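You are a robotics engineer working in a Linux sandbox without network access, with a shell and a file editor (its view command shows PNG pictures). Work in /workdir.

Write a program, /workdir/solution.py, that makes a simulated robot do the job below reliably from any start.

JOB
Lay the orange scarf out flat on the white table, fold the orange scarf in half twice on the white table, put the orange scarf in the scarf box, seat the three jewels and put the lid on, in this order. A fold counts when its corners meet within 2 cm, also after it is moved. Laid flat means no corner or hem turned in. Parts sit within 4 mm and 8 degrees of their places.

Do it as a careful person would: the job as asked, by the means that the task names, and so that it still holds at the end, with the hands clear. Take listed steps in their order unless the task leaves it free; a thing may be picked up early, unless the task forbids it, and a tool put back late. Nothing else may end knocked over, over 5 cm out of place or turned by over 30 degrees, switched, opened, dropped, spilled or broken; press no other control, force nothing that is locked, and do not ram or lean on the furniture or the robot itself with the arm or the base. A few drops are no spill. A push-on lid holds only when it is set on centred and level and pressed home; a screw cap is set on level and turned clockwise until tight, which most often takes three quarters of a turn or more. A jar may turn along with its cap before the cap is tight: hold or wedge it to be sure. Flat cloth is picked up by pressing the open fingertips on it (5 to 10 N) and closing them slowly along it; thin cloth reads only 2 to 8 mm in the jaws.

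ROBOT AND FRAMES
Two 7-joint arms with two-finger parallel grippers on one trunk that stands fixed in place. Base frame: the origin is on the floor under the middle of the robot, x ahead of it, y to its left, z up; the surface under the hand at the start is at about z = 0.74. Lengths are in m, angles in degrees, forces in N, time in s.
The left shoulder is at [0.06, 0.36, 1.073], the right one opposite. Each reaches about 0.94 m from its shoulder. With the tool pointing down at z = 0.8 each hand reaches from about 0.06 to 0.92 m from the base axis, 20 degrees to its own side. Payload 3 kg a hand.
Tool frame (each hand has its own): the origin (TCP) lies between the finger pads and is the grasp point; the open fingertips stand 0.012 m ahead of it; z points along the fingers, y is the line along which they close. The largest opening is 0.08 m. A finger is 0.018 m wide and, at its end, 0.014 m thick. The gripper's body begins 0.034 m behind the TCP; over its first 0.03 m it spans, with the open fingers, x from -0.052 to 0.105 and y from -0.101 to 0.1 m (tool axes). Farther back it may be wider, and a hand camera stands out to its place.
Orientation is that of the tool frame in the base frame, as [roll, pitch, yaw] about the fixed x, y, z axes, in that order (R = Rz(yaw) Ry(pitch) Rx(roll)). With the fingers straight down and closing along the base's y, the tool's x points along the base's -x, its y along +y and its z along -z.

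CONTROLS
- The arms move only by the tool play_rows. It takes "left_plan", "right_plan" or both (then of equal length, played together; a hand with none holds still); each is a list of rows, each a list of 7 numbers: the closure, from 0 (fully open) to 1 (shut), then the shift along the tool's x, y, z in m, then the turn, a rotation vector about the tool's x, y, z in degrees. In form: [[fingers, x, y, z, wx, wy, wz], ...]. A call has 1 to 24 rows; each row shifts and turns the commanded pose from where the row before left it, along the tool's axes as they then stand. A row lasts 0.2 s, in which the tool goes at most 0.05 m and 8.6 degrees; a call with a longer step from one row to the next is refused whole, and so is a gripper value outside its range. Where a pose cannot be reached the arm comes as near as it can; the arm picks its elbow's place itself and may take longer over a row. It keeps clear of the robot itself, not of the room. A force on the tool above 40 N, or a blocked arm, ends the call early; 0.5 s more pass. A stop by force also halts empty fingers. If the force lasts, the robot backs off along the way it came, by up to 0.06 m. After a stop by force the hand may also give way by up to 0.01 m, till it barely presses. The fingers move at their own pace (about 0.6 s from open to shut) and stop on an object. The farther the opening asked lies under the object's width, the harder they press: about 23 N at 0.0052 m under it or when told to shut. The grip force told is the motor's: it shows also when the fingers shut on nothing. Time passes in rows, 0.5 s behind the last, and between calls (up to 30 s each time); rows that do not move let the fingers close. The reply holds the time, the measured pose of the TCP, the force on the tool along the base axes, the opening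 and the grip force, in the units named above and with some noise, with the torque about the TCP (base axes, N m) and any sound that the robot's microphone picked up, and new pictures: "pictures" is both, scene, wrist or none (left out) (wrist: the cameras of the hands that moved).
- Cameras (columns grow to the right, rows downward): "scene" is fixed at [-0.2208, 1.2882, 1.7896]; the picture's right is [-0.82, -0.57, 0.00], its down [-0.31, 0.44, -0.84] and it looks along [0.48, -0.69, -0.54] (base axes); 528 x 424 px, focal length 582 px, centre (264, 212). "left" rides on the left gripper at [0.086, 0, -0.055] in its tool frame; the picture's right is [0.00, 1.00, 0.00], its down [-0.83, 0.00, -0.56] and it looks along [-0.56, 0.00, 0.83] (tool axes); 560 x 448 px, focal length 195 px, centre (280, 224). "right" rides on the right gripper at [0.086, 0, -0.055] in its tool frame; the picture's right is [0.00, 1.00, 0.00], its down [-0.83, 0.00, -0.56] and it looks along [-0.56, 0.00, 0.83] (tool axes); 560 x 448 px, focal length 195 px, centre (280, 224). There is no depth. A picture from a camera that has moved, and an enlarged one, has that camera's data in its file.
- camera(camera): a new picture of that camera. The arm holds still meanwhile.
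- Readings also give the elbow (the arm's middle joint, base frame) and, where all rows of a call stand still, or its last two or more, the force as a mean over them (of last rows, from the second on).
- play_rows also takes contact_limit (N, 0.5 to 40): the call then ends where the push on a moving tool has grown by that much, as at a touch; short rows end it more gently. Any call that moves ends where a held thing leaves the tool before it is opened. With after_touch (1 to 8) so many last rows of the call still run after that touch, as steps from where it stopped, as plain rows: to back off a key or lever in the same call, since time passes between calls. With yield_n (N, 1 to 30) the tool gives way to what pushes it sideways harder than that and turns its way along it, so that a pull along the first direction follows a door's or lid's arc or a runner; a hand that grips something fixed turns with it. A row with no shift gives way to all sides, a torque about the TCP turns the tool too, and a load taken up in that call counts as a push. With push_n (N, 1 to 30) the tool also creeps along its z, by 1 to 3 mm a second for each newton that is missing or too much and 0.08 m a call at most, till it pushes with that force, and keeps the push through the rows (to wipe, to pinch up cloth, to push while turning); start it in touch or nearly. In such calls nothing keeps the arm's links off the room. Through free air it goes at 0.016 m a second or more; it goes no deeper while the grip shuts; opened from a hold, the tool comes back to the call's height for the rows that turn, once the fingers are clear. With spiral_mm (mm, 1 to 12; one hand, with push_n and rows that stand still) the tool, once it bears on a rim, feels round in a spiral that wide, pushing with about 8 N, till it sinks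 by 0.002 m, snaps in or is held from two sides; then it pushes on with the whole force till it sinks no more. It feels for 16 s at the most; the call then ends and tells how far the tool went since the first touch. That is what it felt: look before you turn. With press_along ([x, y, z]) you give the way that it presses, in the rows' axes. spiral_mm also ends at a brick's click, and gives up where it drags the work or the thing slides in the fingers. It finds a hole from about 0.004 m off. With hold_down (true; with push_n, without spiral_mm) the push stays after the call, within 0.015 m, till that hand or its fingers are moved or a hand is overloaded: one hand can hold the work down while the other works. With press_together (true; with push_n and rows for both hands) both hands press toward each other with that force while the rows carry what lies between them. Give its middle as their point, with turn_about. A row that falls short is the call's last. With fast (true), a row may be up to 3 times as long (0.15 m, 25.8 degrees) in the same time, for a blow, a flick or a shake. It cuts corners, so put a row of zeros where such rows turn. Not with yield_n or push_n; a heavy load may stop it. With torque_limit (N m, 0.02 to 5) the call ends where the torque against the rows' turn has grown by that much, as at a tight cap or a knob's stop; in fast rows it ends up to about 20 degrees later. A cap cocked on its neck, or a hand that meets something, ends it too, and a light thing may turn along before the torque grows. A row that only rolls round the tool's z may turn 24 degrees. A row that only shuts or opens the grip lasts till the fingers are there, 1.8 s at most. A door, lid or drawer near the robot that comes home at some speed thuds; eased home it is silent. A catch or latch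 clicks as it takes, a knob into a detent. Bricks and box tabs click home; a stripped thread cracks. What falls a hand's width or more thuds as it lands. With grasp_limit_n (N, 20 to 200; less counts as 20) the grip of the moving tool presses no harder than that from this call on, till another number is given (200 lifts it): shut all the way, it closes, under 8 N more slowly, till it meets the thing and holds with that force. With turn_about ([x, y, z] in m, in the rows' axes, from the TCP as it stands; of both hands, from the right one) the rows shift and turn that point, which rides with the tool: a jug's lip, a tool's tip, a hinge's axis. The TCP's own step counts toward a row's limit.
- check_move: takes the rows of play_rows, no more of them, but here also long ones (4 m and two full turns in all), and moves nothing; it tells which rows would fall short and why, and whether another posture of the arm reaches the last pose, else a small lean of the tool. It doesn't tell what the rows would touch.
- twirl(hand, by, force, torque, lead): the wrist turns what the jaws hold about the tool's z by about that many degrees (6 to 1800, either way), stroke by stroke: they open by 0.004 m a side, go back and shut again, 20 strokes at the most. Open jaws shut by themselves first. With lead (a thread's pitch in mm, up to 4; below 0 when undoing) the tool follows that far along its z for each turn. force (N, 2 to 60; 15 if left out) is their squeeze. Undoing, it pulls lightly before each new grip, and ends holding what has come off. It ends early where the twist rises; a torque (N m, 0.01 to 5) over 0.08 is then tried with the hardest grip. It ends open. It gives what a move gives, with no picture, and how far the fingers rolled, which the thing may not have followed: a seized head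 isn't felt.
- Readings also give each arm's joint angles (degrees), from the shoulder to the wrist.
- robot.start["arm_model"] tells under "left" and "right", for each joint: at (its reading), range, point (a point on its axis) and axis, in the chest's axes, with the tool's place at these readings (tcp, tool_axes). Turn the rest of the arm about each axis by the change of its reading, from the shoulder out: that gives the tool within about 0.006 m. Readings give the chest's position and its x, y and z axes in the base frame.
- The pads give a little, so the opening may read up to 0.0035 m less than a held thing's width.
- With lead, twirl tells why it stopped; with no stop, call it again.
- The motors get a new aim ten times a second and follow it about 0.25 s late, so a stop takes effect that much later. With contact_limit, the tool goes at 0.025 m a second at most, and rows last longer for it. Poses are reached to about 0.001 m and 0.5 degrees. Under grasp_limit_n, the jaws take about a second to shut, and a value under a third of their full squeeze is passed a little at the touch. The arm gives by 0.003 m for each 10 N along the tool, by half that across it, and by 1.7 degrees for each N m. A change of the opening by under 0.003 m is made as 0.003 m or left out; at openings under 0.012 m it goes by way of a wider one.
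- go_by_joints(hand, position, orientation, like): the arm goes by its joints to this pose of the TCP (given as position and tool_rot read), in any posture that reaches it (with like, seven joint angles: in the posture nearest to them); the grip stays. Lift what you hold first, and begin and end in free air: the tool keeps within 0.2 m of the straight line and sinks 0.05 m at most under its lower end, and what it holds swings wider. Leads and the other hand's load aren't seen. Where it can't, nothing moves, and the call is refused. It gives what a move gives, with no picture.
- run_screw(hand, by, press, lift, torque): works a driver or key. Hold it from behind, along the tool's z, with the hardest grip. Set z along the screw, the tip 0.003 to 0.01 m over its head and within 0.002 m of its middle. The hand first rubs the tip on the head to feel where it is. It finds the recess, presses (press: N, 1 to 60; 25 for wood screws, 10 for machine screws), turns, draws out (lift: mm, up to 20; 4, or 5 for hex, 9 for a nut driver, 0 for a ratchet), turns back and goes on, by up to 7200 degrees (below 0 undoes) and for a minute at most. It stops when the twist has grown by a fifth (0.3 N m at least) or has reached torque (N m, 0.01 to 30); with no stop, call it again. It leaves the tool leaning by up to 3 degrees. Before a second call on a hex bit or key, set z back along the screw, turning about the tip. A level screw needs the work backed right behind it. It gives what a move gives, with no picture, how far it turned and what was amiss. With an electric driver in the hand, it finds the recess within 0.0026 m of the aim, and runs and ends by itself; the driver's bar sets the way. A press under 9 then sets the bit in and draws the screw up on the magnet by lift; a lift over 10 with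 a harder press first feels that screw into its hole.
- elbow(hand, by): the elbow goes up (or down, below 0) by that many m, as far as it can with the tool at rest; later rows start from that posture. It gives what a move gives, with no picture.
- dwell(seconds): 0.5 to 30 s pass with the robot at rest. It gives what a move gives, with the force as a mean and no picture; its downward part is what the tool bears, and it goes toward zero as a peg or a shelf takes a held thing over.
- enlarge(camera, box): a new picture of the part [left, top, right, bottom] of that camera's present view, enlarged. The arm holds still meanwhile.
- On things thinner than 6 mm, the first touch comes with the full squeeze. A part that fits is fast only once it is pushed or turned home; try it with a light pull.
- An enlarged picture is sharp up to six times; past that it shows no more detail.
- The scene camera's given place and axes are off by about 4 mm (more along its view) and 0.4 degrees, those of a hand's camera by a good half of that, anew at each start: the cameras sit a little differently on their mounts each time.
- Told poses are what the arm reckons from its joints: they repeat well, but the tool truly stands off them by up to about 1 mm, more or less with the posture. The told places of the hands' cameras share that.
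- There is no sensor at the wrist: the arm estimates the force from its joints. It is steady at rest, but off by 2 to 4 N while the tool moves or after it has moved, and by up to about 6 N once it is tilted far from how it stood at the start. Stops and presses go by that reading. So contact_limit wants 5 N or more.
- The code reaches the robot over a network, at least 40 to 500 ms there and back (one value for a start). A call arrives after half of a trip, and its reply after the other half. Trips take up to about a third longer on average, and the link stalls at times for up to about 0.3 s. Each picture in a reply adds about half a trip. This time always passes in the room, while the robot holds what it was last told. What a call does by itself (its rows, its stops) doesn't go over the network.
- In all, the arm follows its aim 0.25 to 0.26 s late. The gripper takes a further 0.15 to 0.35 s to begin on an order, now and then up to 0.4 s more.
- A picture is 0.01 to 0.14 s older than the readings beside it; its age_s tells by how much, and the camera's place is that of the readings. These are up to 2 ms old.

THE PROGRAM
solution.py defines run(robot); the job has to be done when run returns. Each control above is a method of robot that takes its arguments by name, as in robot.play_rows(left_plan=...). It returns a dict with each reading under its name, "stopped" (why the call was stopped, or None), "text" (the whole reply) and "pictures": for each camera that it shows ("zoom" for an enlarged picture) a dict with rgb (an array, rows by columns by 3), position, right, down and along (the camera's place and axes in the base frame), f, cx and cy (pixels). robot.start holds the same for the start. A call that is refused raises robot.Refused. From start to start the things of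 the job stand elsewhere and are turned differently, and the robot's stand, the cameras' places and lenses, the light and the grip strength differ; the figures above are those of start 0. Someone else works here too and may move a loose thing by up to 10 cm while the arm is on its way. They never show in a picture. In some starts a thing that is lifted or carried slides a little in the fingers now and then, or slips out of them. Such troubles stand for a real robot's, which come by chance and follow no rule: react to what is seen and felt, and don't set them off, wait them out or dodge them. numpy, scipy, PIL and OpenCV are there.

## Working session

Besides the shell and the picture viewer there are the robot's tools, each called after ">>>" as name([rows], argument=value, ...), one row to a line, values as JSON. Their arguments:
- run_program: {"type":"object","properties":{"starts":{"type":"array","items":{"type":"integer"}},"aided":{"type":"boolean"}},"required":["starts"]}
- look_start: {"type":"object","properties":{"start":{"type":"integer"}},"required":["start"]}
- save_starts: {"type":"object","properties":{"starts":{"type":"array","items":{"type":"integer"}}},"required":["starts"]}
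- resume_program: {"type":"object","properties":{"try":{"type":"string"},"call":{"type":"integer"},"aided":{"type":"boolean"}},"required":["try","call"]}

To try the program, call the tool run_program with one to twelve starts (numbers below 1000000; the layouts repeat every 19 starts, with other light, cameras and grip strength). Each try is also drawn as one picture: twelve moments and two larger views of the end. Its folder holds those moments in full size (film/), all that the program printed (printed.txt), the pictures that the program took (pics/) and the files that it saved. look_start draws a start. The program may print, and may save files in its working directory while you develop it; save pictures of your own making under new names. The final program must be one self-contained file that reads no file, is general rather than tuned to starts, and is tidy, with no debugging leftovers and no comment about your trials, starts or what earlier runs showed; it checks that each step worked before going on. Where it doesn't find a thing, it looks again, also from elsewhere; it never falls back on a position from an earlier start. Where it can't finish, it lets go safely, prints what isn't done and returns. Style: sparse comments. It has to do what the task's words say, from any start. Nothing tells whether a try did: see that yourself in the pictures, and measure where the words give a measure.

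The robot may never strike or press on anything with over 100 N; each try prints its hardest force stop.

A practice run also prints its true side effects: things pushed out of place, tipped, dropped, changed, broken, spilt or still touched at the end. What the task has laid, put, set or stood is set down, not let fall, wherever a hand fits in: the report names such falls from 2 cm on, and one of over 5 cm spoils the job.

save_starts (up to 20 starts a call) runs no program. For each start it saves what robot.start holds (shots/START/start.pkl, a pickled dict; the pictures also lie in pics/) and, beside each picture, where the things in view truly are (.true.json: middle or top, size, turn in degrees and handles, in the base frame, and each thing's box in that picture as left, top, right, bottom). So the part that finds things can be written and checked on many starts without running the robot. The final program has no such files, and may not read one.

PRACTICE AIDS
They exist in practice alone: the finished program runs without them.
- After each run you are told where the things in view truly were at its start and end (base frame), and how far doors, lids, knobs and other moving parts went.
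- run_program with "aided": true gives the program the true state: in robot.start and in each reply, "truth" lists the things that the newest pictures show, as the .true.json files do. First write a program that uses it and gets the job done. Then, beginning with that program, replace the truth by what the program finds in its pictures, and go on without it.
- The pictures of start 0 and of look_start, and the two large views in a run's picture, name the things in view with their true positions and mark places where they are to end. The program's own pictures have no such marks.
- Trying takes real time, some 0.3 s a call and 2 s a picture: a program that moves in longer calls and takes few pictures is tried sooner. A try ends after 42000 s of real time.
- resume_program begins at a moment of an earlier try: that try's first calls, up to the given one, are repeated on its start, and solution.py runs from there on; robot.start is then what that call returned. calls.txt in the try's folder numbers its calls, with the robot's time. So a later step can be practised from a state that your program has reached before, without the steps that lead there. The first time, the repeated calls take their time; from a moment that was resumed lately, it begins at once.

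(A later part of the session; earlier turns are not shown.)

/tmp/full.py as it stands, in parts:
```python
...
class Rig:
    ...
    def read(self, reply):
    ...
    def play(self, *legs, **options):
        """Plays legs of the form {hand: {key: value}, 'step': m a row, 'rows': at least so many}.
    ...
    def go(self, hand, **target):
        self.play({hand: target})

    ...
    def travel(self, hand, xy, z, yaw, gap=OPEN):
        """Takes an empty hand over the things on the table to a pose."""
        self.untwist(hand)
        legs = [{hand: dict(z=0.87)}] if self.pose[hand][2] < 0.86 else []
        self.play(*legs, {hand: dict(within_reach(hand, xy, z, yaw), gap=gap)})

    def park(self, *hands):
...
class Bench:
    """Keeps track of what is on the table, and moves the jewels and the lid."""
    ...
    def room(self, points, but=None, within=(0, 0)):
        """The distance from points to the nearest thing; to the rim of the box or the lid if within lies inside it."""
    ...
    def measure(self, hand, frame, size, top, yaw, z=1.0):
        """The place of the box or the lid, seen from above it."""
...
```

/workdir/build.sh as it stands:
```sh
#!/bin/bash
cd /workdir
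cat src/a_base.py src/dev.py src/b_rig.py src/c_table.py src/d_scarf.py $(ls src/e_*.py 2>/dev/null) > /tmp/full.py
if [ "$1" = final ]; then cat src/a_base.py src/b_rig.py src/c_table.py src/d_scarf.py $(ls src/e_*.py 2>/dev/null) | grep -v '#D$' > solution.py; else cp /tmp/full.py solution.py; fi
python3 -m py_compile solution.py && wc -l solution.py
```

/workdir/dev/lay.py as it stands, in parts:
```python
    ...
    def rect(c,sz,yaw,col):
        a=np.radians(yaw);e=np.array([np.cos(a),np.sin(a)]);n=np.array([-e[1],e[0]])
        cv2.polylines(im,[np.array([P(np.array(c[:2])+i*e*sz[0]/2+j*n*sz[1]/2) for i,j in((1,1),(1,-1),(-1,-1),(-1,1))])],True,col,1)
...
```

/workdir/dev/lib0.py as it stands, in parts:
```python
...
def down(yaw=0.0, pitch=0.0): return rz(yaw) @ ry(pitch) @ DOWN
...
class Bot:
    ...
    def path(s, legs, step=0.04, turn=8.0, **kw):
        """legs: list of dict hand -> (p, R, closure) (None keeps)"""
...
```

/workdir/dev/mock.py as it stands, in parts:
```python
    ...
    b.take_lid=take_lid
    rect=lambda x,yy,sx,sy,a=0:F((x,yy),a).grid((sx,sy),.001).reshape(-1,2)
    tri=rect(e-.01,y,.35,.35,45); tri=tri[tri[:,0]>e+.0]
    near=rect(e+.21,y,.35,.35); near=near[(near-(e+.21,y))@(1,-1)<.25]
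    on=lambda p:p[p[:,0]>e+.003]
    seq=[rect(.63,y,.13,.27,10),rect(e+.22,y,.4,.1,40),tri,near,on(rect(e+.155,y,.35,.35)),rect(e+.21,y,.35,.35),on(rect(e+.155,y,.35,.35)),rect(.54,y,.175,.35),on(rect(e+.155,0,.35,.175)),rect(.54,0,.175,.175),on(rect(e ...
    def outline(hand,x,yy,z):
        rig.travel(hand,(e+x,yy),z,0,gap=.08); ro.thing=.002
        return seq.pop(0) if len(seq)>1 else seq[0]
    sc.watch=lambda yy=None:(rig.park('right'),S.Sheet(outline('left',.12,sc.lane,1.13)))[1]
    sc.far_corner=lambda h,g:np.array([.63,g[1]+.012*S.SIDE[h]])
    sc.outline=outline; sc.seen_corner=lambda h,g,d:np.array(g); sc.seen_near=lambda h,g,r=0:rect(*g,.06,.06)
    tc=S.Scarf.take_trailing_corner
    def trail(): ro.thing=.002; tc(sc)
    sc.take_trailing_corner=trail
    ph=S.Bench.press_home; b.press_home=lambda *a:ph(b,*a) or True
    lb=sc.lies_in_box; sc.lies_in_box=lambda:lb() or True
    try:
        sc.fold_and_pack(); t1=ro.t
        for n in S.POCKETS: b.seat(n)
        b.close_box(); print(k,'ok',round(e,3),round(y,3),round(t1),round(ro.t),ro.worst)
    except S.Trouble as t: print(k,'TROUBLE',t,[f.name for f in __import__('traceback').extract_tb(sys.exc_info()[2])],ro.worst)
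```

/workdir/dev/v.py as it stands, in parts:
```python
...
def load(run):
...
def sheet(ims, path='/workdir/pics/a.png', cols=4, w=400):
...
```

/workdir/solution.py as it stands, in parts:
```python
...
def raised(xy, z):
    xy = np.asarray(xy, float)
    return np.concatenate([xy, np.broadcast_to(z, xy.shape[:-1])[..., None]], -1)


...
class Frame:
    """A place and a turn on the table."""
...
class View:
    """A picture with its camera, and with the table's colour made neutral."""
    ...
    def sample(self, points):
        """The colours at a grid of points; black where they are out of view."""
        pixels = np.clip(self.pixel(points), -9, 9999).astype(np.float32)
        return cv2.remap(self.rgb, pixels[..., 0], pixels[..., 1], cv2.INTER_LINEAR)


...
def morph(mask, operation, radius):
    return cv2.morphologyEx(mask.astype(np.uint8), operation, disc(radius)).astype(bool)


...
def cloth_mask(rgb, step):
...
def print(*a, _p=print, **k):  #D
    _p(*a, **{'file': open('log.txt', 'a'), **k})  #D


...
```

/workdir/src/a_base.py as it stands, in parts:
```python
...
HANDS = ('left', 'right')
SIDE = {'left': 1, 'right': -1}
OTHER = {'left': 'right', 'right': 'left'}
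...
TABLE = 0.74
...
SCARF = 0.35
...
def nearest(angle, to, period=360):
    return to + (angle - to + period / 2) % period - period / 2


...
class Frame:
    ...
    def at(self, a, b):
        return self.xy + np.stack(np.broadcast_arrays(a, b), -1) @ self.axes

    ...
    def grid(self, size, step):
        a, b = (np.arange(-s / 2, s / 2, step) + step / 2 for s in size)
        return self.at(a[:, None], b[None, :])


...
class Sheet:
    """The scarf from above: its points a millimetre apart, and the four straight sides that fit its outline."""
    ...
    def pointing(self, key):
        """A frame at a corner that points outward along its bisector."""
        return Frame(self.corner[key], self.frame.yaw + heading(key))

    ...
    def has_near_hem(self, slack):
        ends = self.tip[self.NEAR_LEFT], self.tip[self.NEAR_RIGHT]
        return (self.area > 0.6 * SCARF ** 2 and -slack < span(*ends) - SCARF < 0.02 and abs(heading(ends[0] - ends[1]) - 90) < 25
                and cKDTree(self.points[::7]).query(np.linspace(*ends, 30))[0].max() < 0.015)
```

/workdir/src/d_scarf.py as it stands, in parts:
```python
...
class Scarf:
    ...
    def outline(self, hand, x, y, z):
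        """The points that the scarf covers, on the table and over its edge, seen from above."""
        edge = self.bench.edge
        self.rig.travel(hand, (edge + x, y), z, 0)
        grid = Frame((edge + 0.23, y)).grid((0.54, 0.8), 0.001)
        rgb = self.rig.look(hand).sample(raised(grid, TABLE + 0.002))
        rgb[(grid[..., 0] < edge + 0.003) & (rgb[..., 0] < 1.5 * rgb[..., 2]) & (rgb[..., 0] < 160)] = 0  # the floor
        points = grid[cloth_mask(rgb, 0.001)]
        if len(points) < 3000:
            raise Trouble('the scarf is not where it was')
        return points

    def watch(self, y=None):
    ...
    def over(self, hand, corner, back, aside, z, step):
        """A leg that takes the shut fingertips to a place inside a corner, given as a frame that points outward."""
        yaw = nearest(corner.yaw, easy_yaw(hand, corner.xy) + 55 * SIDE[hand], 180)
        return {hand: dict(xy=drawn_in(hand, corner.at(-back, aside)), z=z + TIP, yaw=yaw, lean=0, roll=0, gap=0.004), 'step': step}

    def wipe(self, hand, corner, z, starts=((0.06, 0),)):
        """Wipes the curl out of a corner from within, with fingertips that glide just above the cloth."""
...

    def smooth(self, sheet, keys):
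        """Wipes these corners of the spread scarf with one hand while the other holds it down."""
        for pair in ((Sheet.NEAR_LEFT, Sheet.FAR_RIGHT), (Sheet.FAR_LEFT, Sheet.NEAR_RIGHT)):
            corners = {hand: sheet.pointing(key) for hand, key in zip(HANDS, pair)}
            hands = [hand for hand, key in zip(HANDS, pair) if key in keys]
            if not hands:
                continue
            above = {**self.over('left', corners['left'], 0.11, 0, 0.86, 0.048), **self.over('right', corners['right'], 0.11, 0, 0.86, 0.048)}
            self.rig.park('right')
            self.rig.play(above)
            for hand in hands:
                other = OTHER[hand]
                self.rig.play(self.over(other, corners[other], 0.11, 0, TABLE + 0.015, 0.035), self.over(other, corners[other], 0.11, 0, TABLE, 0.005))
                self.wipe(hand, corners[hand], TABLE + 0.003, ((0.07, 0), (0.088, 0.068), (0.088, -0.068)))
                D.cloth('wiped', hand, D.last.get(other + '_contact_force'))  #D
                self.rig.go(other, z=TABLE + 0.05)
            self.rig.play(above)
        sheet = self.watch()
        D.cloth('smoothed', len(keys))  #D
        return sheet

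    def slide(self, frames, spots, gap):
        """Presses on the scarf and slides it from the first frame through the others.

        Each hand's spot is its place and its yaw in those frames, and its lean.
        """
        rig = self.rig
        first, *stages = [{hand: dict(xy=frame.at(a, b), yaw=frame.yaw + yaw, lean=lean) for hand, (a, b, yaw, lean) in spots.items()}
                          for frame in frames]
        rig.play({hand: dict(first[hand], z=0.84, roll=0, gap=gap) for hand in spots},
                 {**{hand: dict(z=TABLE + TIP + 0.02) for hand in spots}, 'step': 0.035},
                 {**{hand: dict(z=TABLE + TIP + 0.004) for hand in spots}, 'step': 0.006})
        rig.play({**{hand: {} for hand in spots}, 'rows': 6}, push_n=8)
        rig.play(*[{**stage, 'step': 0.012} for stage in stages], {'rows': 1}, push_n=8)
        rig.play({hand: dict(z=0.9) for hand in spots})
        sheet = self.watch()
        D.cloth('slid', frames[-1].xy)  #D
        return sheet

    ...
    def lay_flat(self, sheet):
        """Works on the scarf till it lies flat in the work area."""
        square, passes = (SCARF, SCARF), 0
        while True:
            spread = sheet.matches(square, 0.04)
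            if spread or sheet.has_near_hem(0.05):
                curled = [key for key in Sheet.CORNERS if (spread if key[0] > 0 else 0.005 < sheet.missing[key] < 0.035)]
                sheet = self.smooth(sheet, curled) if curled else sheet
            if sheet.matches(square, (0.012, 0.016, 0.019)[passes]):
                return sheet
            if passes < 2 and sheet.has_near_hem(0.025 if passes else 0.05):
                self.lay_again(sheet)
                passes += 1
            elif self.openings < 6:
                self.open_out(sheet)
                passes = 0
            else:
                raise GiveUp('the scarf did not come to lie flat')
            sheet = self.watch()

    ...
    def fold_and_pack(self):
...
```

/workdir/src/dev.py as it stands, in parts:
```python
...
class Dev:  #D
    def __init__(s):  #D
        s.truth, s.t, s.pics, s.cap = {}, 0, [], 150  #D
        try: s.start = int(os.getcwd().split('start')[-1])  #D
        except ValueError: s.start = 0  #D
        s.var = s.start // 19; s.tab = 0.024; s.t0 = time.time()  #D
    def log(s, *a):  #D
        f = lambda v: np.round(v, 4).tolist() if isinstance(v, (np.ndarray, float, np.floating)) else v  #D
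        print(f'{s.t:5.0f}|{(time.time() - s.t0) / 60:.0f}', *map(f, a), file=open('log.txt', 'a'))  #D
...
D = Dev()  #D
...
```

```bash
cd /workdir; python3 - <<'E'
p='src/d_scarf.py'; s=open(p).read()
def rep(a,b,n=1):
    global s
    assert s.count(a)==n,(a,s.count(a)); s=s.replace(a,b)
a=s.index("    def smooth(self, sheet, keys):"); b=s.index("    def slide(self, frames, spots, gap):")
s=s[:a]+'''    def smooth(self, sheet, keys):
        """Wipes these corners of the spread scarf with one hand while the other holds it down."""
        rig, starts = self.rig, np.array([(0.07, 0), (0.088, 0.068), (0.088, -0.068)])
        for pair in ((Sheet.NEAR_LEFT, Sheet.FAR_RIGHT), (Sheet.FAR_LEFT, Sheet.NEAR_RIGHT)):
            corners = {hand: sheet.pointing(key) for hand, key in zip(HANDS, pair)}
            hands = [hand for hand, key in zip(HANDS, pair) if key in keys
                     and self.bench.room(corners[hand].at(*-np.vstack([starts, (0, 0)]).T), 'scarf').min() > 0.015]
            if not hands:
                continue
            above = {**self.over('left', corners['left'], 0.11, 0, 0.86, 0.048), **self.over('right', corners['right'], 0.11, 0, 0.86, 0.048)}
            rig.park('right')
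            rig.play(above)
            for hand in hands:
                other = OTHER[hand]
                rig.play(self.over(other, corners[other], 0.11, 0, TABLE + 0.02, 0.035))
                rig.play(self.over(other, corners[other], 0.11, 0, TABLE, 0.005), contact_limit=12)
                self.wipe(hand, corners[hand], TABLE + 0.003, starts)
                D.log('wiped', hand, pair[HANDS.index(hand)], D.last.get(other + '_contact_force'))  #D
                rig.go(other, z=TABLE + 0.05)
            rig.play(above)
        return self.watch()

'''+s[b:]
rep("if spread or sheet.has_near_hem(0.05):","if spread or sheet.has_near_hem(0.05) and sheet.area > 0.8 * SCARF ** 2:")
open(p,'w').write(s)
p='dev/mock.py'; s=open(p).read()
a=s.index("    rect=lambda"); b=s.index("    try:\n        sc.fold_and_pack()")
s=s[:a]+'''    rect=lambda x,yy,sx,sy,a=0:F((x,yy),a).grid((sx,sy),.001).reshape(-1,2)
    tri=rect(e-.01,y,.35,.35,45); tri=tri[tri[:,0]>e+.0]
    near=rect(e+.21,y,.35,.35); near=near[((near-(e+.21,y))@(1,-1)<.28)&((near-(e+.21,y))@(-1,1)<.335)&((near-(e+.21,y))@(-1,-1)<.335)]
    y2=y-np.clip(y,-.11,.11); y3=y-np.clip(y,-.07,.07)
    st={'p':rect(.63,y,.13,.27,10)}
    def after(name,*outs):
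        f=getattr(sc,name); outs=list(outs)
        def g(*a,**k):
            if name in('slide_to_edge','turn_to_edge'): st['p']=outs.pop(0) if len(outs)>1 else outs[0]; return f(*a,**k)
            r=f(*a,**k); st['p']=outs.pop(0) if len(outs)>1 else outs[0]; return r
        setattr(sc,name,g)
    after('pick_up',rect(e+.22,y,.4,.1,40)); after('lay_triangle',tri); after('open_out',near); after('lay_again',rect(e+.21,y,.35,.35))
    after('slide_to_edge',rect(e+.155,y,.35,.35),rect(e+.175,y,.35,.35),rect(e+.155,y,.35,.35),rect(e+.155,y2,.35,.175)); after('turn_to_edge',rect(e+.175,y2,.35,.175))
    after('fold',rect(.54 if e<.4 else .65,y,.175,.35),rect(.54 if e<.4 else .65,y2,.175,.175))
    c2=sc.corners_to_edge
    def cte(sh): st['p']=rect(e+.094,y3,.175,.175,45); return c2(sh)
    sc.corners_to_edge=cte
    def outline(hand,x,yy,z):
        rig.travel(hand,(e+x,yy),z,0,gap=.08); ro.thing=.0035
        return st['p']
    sc.watch=lambda yy=None:(rig.park('right'),S.Sheet(outline('left',.12,sc.lane,1.13)))[1]
    sc.far_corner=lambda h,g:np.array([e+.33,g[1]+.012*S.SIDE[h]])
    sc.outline=outline
    tc=sc.take_trailing_hem
    def trail(): ro.thing=.002; return tc()
    sc.take_trailing_hem=trail
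    ph=S.Bench.press_home; b.press_home=lambda *a:ph(b,*a) or True
    def seen():
        b.measure('left',b.box,S.BOX_SIZE,S.BOX_TOP,S.nearest(b.box.yaw,0,90)); return rect(*b.box.at(*S.INSIDE),.175,.175,b.box.yaw)
    sc.seen_in_box=seen
'''+s[b:]
# hand-to-hand clearance
s=s.replace("            s.t+=.2\n","""            s.t+=.2
            B=np.array([[x,y,z] for x in np.linspace(-.052,.105,7) for y in np.linspace(-.1,.1,9) for z in (-.034,-.064)])
            P={h:s.p[h]+s.R[h].apply(B) for h in s.p}
            dd=np.linalg.norm(P['left'][:,None]-P['right'][None],axis=-1).min()
            if dd<.03: s.worst['GAP '+names[-1]]=round(min(dd,s.worst.get('GAP '+names[-1],1)),3)
""")
open(p,'w').write(s)
E
./build.sh; mkdir -p /tmp/w; cd /tmp/w; python3 /workdir/dev/mock.py 0 1 2 3 4 5 6 7 8 9 10 11 12 13 14 15 16 17 18 2>&1 | sed 's/np.float64//g' | cut -c1-250
```

```text
1563 solution.py
0 ok 0.421 -0.057 564 731 {'foldl': (0.745), 'foldr': (0.738), 'slip_outl': (0.782), 'slip_outr': (0.776), 'travell': (0.722), 'GAP grip_overhang': (0.024), 'GAP fold': (0.015)}
1 ok 0.371 0.031 561 728 {'slip_outr': (0.728), 'slip_outl': (0.728), 'GAP grip_overhang': (0.024), 'GAP fold': (0.015)}
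2 ok 0.371 -0.016 536 733 {'slip_outl': (0.728), 'slip_outr': (0.728), 'GAP grip_overhang': (0.024), 'GAP fold': (0.015)}
3 ok 0.371 0.0 557 703 {'slip_outl': (0.728), 'slip_outr': (0.728), 'GAP grip_overhang': (0.024), 'GAP fold': (0.015)}
4 ok 0.371 -0.063 533 705 {'slip_outl': (0.737), 'slip_outr': (0.728), 'GAP grip_overhang': (0.024), 'GAP fold': (0.015)}
5 ok 0.421 -0.03 570 743 {'foldl': (0.738), 'foldr': (0.738), 'slip_outl': (0.776), 'slip_outr': (0.776), 'travell': (0.715), 'GAP grip_overhang': (0.024), 'GAP fold': (0.015)}
6 ok 0.371 0.021 559 701 {'slip_outl': (0.728), 'slip_outr': (0.728), 'GAP grip_overhang': (0.024), 'GAP fold': (0.015)}
7 ok 0.421 -0.034 566 731 {'foldl': (0.738), 'foldr': (0.738), 'slip_outl': (0.776), 'slip_outr': (0.776), 'travell': (0.716), 'GAP grip_overhang': (0.024), 'GAP fold': (0.015)}
8 ok 0.421 0.068 550 723 {'foldr': (0.748), 'foldl': (0.738), 'slip_outl': (0.776), 'slip_outr': (0.786), 'GAP grip_overhang': (0.024), 'GAP fold': (0.015)}
9 ok 0.371 0.049 537 704 {'slip_outr': (0.733), 'slip_outl': (0.728), 'GAP grip_overhang': (0.024), 'GAP fold': (0.015)}
10 ok 0.371 0.025 516 689 {'slip_outr': (0.728), 'slip_outl': (0.728), 'GAP grip_overhang': (0.024), 'GAP fold': (0.015)}
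11 ok 0.421 -0.061 562 727 {'foldl': (0.746), 'foldr': (0.738), 'slip_outl': (0.784), 'slip_outr': (0.776), 'travell': (0.723), 'GAP grip_overhang': (0.024), 'GAP fold': (0.015)}
12 ok 0.371 -0.138 577 714 {'foldl': (0.727), 'slip_outl': (0.763), 'GAP grip_overhang': (0.024), 'GAP fold': (0.015), 'slip_outr': (0.72)}
13 ok 0.421 -0.006 543 717 {'foldl': (0.738), 'foldr': (0.738), 'slip_outl': (0.776), 'slip_outr': (0.776), 'GAP grip_overhang': (0.024), 'GAP fold': (0.015)}
14 ok 0.421 -0.021 539 714 {'foldl': (0.738), 'foldr': (0.738), 'slip_outl': (0.776), 'slip_outr': (0.776), 'travell': (0.713), 'GAP grip_overhang': (0.024), 'GAP fold': (0.015)}
15 ok 0.371 -0.012 562 724 {'slip_outl': (0.728), 'slip_outr': (0.728), 'GAP grip_overhang': (0.024), 'GAP fold': (0.015)}
16 ok 0.421 -0.095 566 736 {'foldl': (0.757), 'foldr': (0.738), 'slip_outl': (0.794), 'slip_outr': (0.776), 'travell': (0.733), 'GAP grip_overhang': (0.024), 'GAP fold': (0.015)}
17 ok 0.421 -0.119 563 736 {'foldl': (0.765), 'foldr': (0.736), 'slip_outl': (0.802), 'slip_outr': (0.774), 'travell': (0.741), 'GAP grip_overhang': (0.024), 'GAP fold': (0.015)}
18 ok 0.371 -0.078 556 703 {'slip_outl': (0.742), 'slip_outr': (0.728), 'GAP grip_overhang': (0.024), 'GAP fold': (0.015)}
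```

```bash
cd /workdir; sed -i 's/np.array(\[e+.33,g\[1\]/np.array([.63,g[1]/' dev/mock.py; cat > dev/oh.py <<'E'
import sys,glob,numpy as np,re,cv2
sys.path[:0]=['/workdir/dev','/workdir']; from v import load,sheet
import solution as S
ims=[]
for d in sorted(glob.glob('/workdir/runs/0[34]*_start*/log.pkl')):
    run=d.split('/')[-2]; P=[p for p in load(run) if p['tag']=='outline' and p['hand']=='left']
    m=re.search(r'work \[([-\d.]+), ([-\d.]+)\] ([\d.]+)',open(d.replace('pkl','txt')).read())
    if not m and not run.endswith('70'): continue
    edge,lane=(float(m[3]),float(m[2])) if m else (.4215,-.006)
    for p in P:
        c=np.array(p['truth'].get('orange scarf',{}).get('own_corners',[[1,0,0]]*4))
        if np.sort(c[:,0])[1]>edge+.003 or p['pose']['left'][2]<1.12: continue
        v=S.View(p['pic'],p['white'],p['mount']); grid=S.Frame((edge+.23,lane)).grid((.54,.8),.001); rgb=v.sample(S.raised(grid,.742)); im=rgb.copy()
        rgb[(grid[...,0]<edge+.003)&(rgb[...,0]<1.5*rgb[...,2])&(rgb[...,0]<160)]=0
        mk=S.cloth_mask(rgb,.001); pts=grid[mk]; x,y=pts.T
        ends=np.percentile(y[x<max(edge+.015,x.min()+.03)],(99.8,.2))+(-.012,.012)
        oh=edge-np.array([x[np.abs(y-e)<.012].min(initial=1) for e in ends])
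        n=c[c[:,0]<edge+.03]; n=n[np.argsort(-n[:,1])]
        print(run,int(p['t']),(oh*1000).round(),round((edge-x.min())*1000),'true',((edge-n[:,0])*1000).round(),((n[:,2]-.741)*1000).round(),((ends+(.012,-.012)-n[[0,-1],1])*1000).round())
        im=np.clip(im,0,255).astype(np.uint8); im[mk&~S.morph(mk,cv2.MORPH_ERODE,1)]=(0,0,255); ims.append((im[:200,150:650],run[:3]+run[9:]+' %d'%p['t']))
sheet(ims[:12],cols=3,w=500)
E
python3 dev/oh.py
```

```text
032_start60 297 [19. 14.] 19 true [20. 14. 12.  7.] [-5. -4.  7.  6.] [ 1. -2.]
032_start68 253 [ 8. 22.] 22 true [11. 14.] [-16.   3.] [ -1. -45.]
037_start70 327 [18. 18.] 18 true [17. 20.] [  2. -10.] [-2. -4.]
037_start70 397 [17. 21.] 21 true [ 9. 18.] [-15.  -6.] [   2. -166.]
038_start70 286 [22. 18.] 22 true [21. 20.] [  1. -13.] [-1. -3.]
038_start70 356 [16. 23.] 23 true [ 8. 18.] [-15. -11.] [   3. -171.]
038_start70 419 [ 9. 12.] 26 true [27. 16. 19. 18.] [ 4. 12.  0. -1.] [ 38. -39.]
```

View /workdir/pics/a.png

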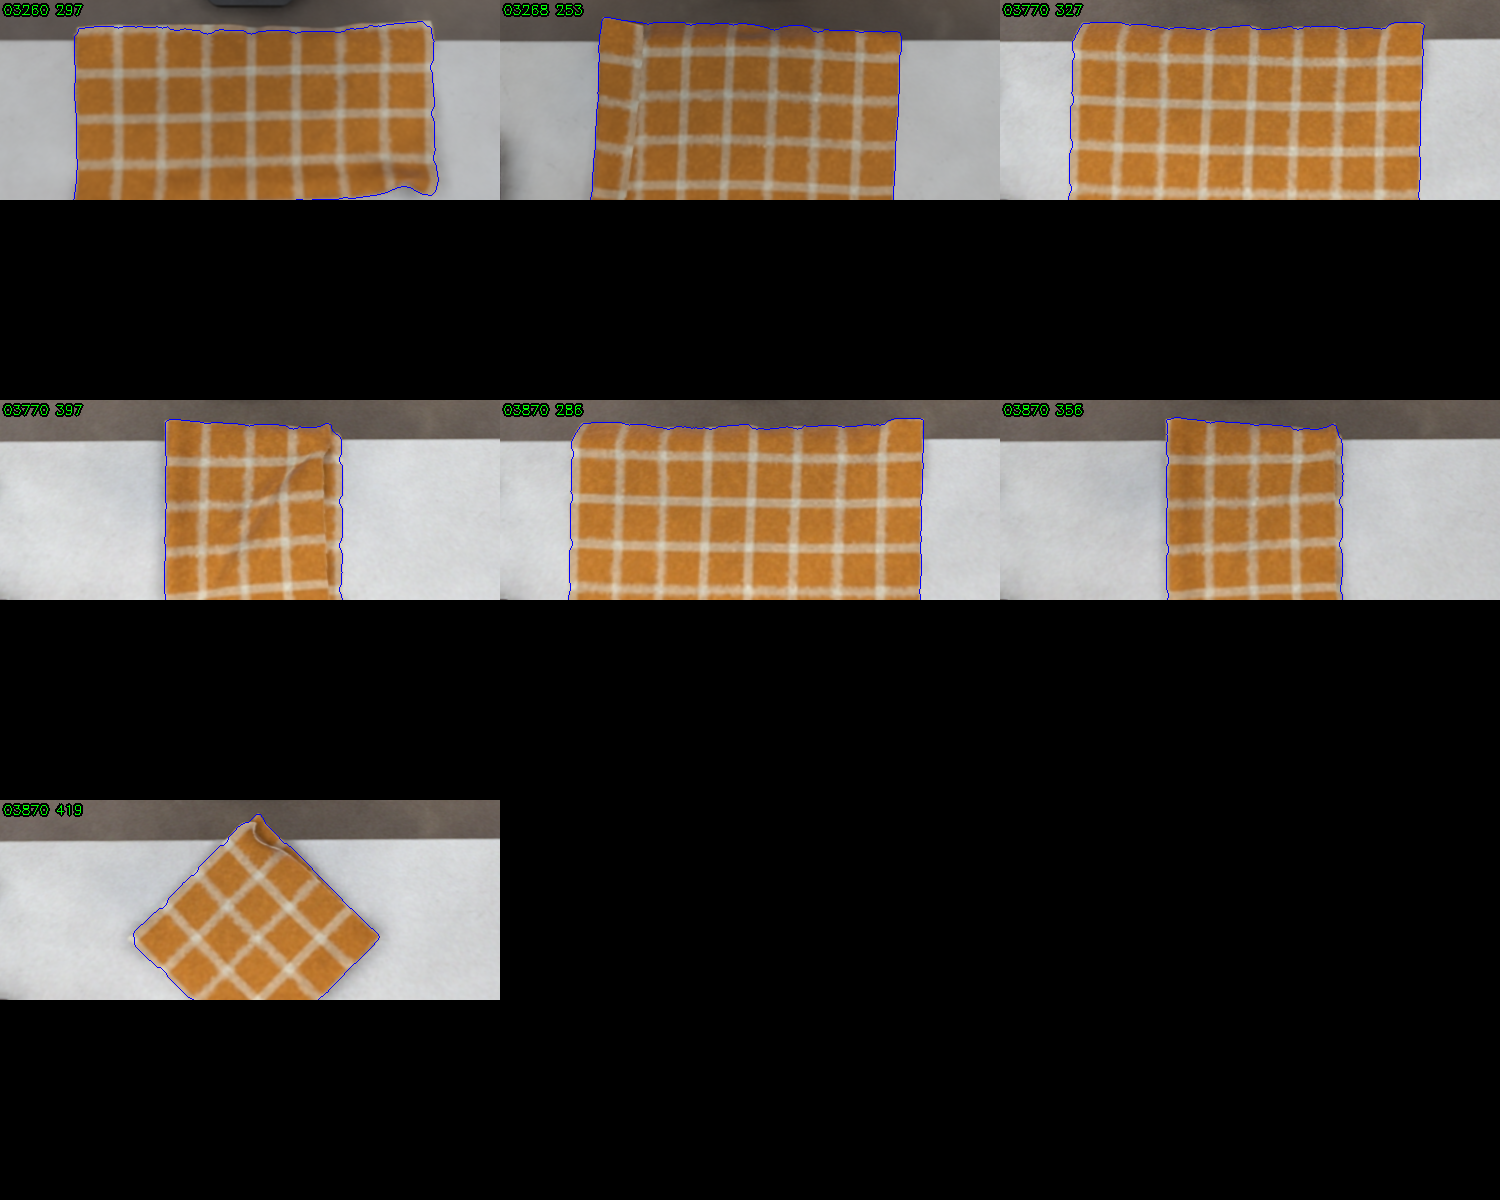

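```bash
cd /workdir; python3 - <<'E'
p='src/d_scarf.py'; s=open(p).read()
a='''        rgb[(grid[..., 0] < edge + 0.003) & (rgb[..., 0] < 1.5 * rgb[..., 2]) & (rgb[..., 0] < 160)] = 0  # the floor
'''
b='''        beyond, red = grid[..., 0] < edge + 0.003, rgb[..., 0]
        rgb[beyond & (red < 1.5 * rgb[..., 2]) & (red < 1.4 * np.median(red[beyond]))] = 0  # the floor
'''
assert a in s; open(p,'w').write(s.replace(a,b))
E
sed -i 's/0, \[\], 150/0, [], 2/' src/dev.py; ./build.sh; sed -i 's/0, \[\], 2 /0, [], 150 /' src/dev.py; grep -n 's.cap =' src/dev.py solution.py | cut -c1-100
```

```text
1564 solution.py
src/dev.py:6:        s.truth, s.t, s.pics, s.cap = {}, 0, [], 150  #D
src/dev.py:15:        if time.time() - s.t0 > s.cap * 60: s.cap = 1e9; s.log('CAP'); raise SystemExi
solution.py:404:        s.truth, s.t, s.pics, s.cap = {}, 0, [], 2  #D
solution.py:413:        if time.time() - s.t0 > s.cap * 60: s.cap = 1e9; s.log('CAP'); raise SystemE
```

>>> run_program(starts=[111], aided=true)

```text
start 111: the program ran to its end; ended at 66 s after 32 calls; force stops 0; side effects: none; picture: runs/045_start111/film.png
truly, at the start (base frame, m): orange scarf middle [0.634, -0.006, 0.761], its own corners [[0.633, 0.096, 0.741], [0.718, 0.047, 0.741], [0.602, -0.068, 0.767], [0.615, 0.049, 0.759]], 21% lying open; white table top [0.685, -0.01, 0.74], turned 0.0 degrees; scarf box inside top [0.65, 0.323, 0.744], turned -58.0 degrees; scarf box middle [0.665, 0.299, 0.763], turned -148.0 degrees; scarf box lid middle [0.755, -0.36, 0.761], turned -44.0 degrees; scarf ring middle [0.529, -0.051, 0.752], turned -2.0 degrees; round brooch middle [0.509, -0.43, 0.749], turned -14.0 degrees; square brooch middle [0.46, -0.169, 0.749], turned -103.0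 degrees
truly, at the end (base frame, m): orange scarf middle [0.634, -0.006, 0.761], its own corners [[0.633, 0.096, 0.741], [0.718, 0.047, 0.741], [0.602, -0.068, 0.767], [0.615, 0.049, 0.759]], 21% lying open; scarf box inside top [0.65, 0.323, 0.744], turned -58.0 degrees; scarf box middle [0.665, 0.299, 0.763], turned -148.0 degrees; scarf box lid middle [0.755, -0.36, 0.761], turned -44.0 degrees; scarf ring middle [0.497, 0.447, 0.752], turned -2.0 degrees; round brooch middle [0.509, -0.43, 0.749], turned -14.0 degrees; square brooch middle [0.46, -0.169, 0.749], turned -103.0 degrees
```

>>> run_program(starts=[114], aided=true)

```text
start 114: the program ran to its end; ended at 68 s after 32 calls; force stops 0; side effects: none; picture: runs/046_start114/film.png
truly, at the start (base frame, m): orange scarf middle [0.652, 0.003, 0.756], its own corners [[0.654, 0.109, 0.741], [0.726, 0.046, 0.741], [0.629, -0.033, 0.773], [0.673, 0.074, 0.767]], 25% lying open; white table top [0.685, 0.04, 0.74], turned 0.0 degrees; scarf box inside top [0.602, 0.358, 0.744], turned -65.0 degrees; scarf box middle [0.614, 0.333, 0.763], turned -155.0 degrees; scarf box lid middle [0.762, -0.361, 0.761], turned 109.0 degrees; scarf ring middle [0.499, -0.017, 0.752], turned -67.0 degrees; round brooch middle [0.484, -0.106, 0.749], turned -86.0 degrees; square brooch middle [0.507, -0.329, 0.749], turned 110.0 degrees
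truly, at the end (base frame, m): orange scarf middle [0.652, 0.003, 0.756], its own corners [[0.654, 0.109, 0.741], [0.726, 0.046, 0.741], [0.629, -0.033, 0.773], [0.673, 0.074, 0.767]], 25% lying open; white table top [0.685, 0.04, 0.74], turned 0.0 degrees; scarf box inside top [0.602, 0.358, 0.744], turned -65.0 degrees; scarf box middle [0.614, 0.333, 0.763], turned -155.0 degrees; scarf box lid middle [0.762, -0.361, 0.761], turned 109.0 degrees; scarf ring middle [0.499, -0.017, 0.752], turned -67.0 degrees; round brooch middle [0.496, 0.52, 0.749], turned -86.0 degrees; square brooch middle [0.507, -0.329, 0.749], turned 110.0 degrees
```

```bash
cd /workdir; ls -l --time-style=full-iso runs/04[5-6]*/solution.py runs/04[5-6]*/log.txt runs/04[5-6]*/log.pkl| awk '{print $5,$7,$9}'; tail -n 3 runs/04[5-6]*/log.txt | cut -c1-150
```

```text
1249190 08:16:09.611578458 runs/045_start111/log.pkl
788 08:16:55.711576387 runs/045_start111/log.txt
83072 08:14:53.270642020 runs/045_start111/solution.py
928048 08:19:20.307569894 runs/046_start114/log.pkl
791 08:20:05.345149405 runs/046_start114/log.txt
83072 08:17:58.548590860 runs/046_start114/solution.py
==> runs/045_start111/log.txt <==
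   49|1 grip ring 0.0273 [0.5299, -0.0512, 0.764, 3.7003, 0.2, 0.1] ([0.529, -0.051, 0.752], -2.0, 0)
   62|2 set down ring [0.4965, 0.448]
   66|2 CAP

==> runs/046_start114/log.txt <==
   51|2 grip round brooch 0.0364 [0.4833, -0.1065, 0.7594, -62.8, 0.3, 0.0] ([0.483, -0.107, 0.749], -86.0, 0)
   64|2 set down round brooch [0.4953, 0.52]
   67|2 CAP
```

```bash
cd /workdir; sed -i 's/0, \[\], 150 /0, [], 165 /' src/dev.py; ./build.sh; grep -c '0, \[\], 165' solution.py; cp -r src old/src_047
```

```text
1564 solution.py
1
```

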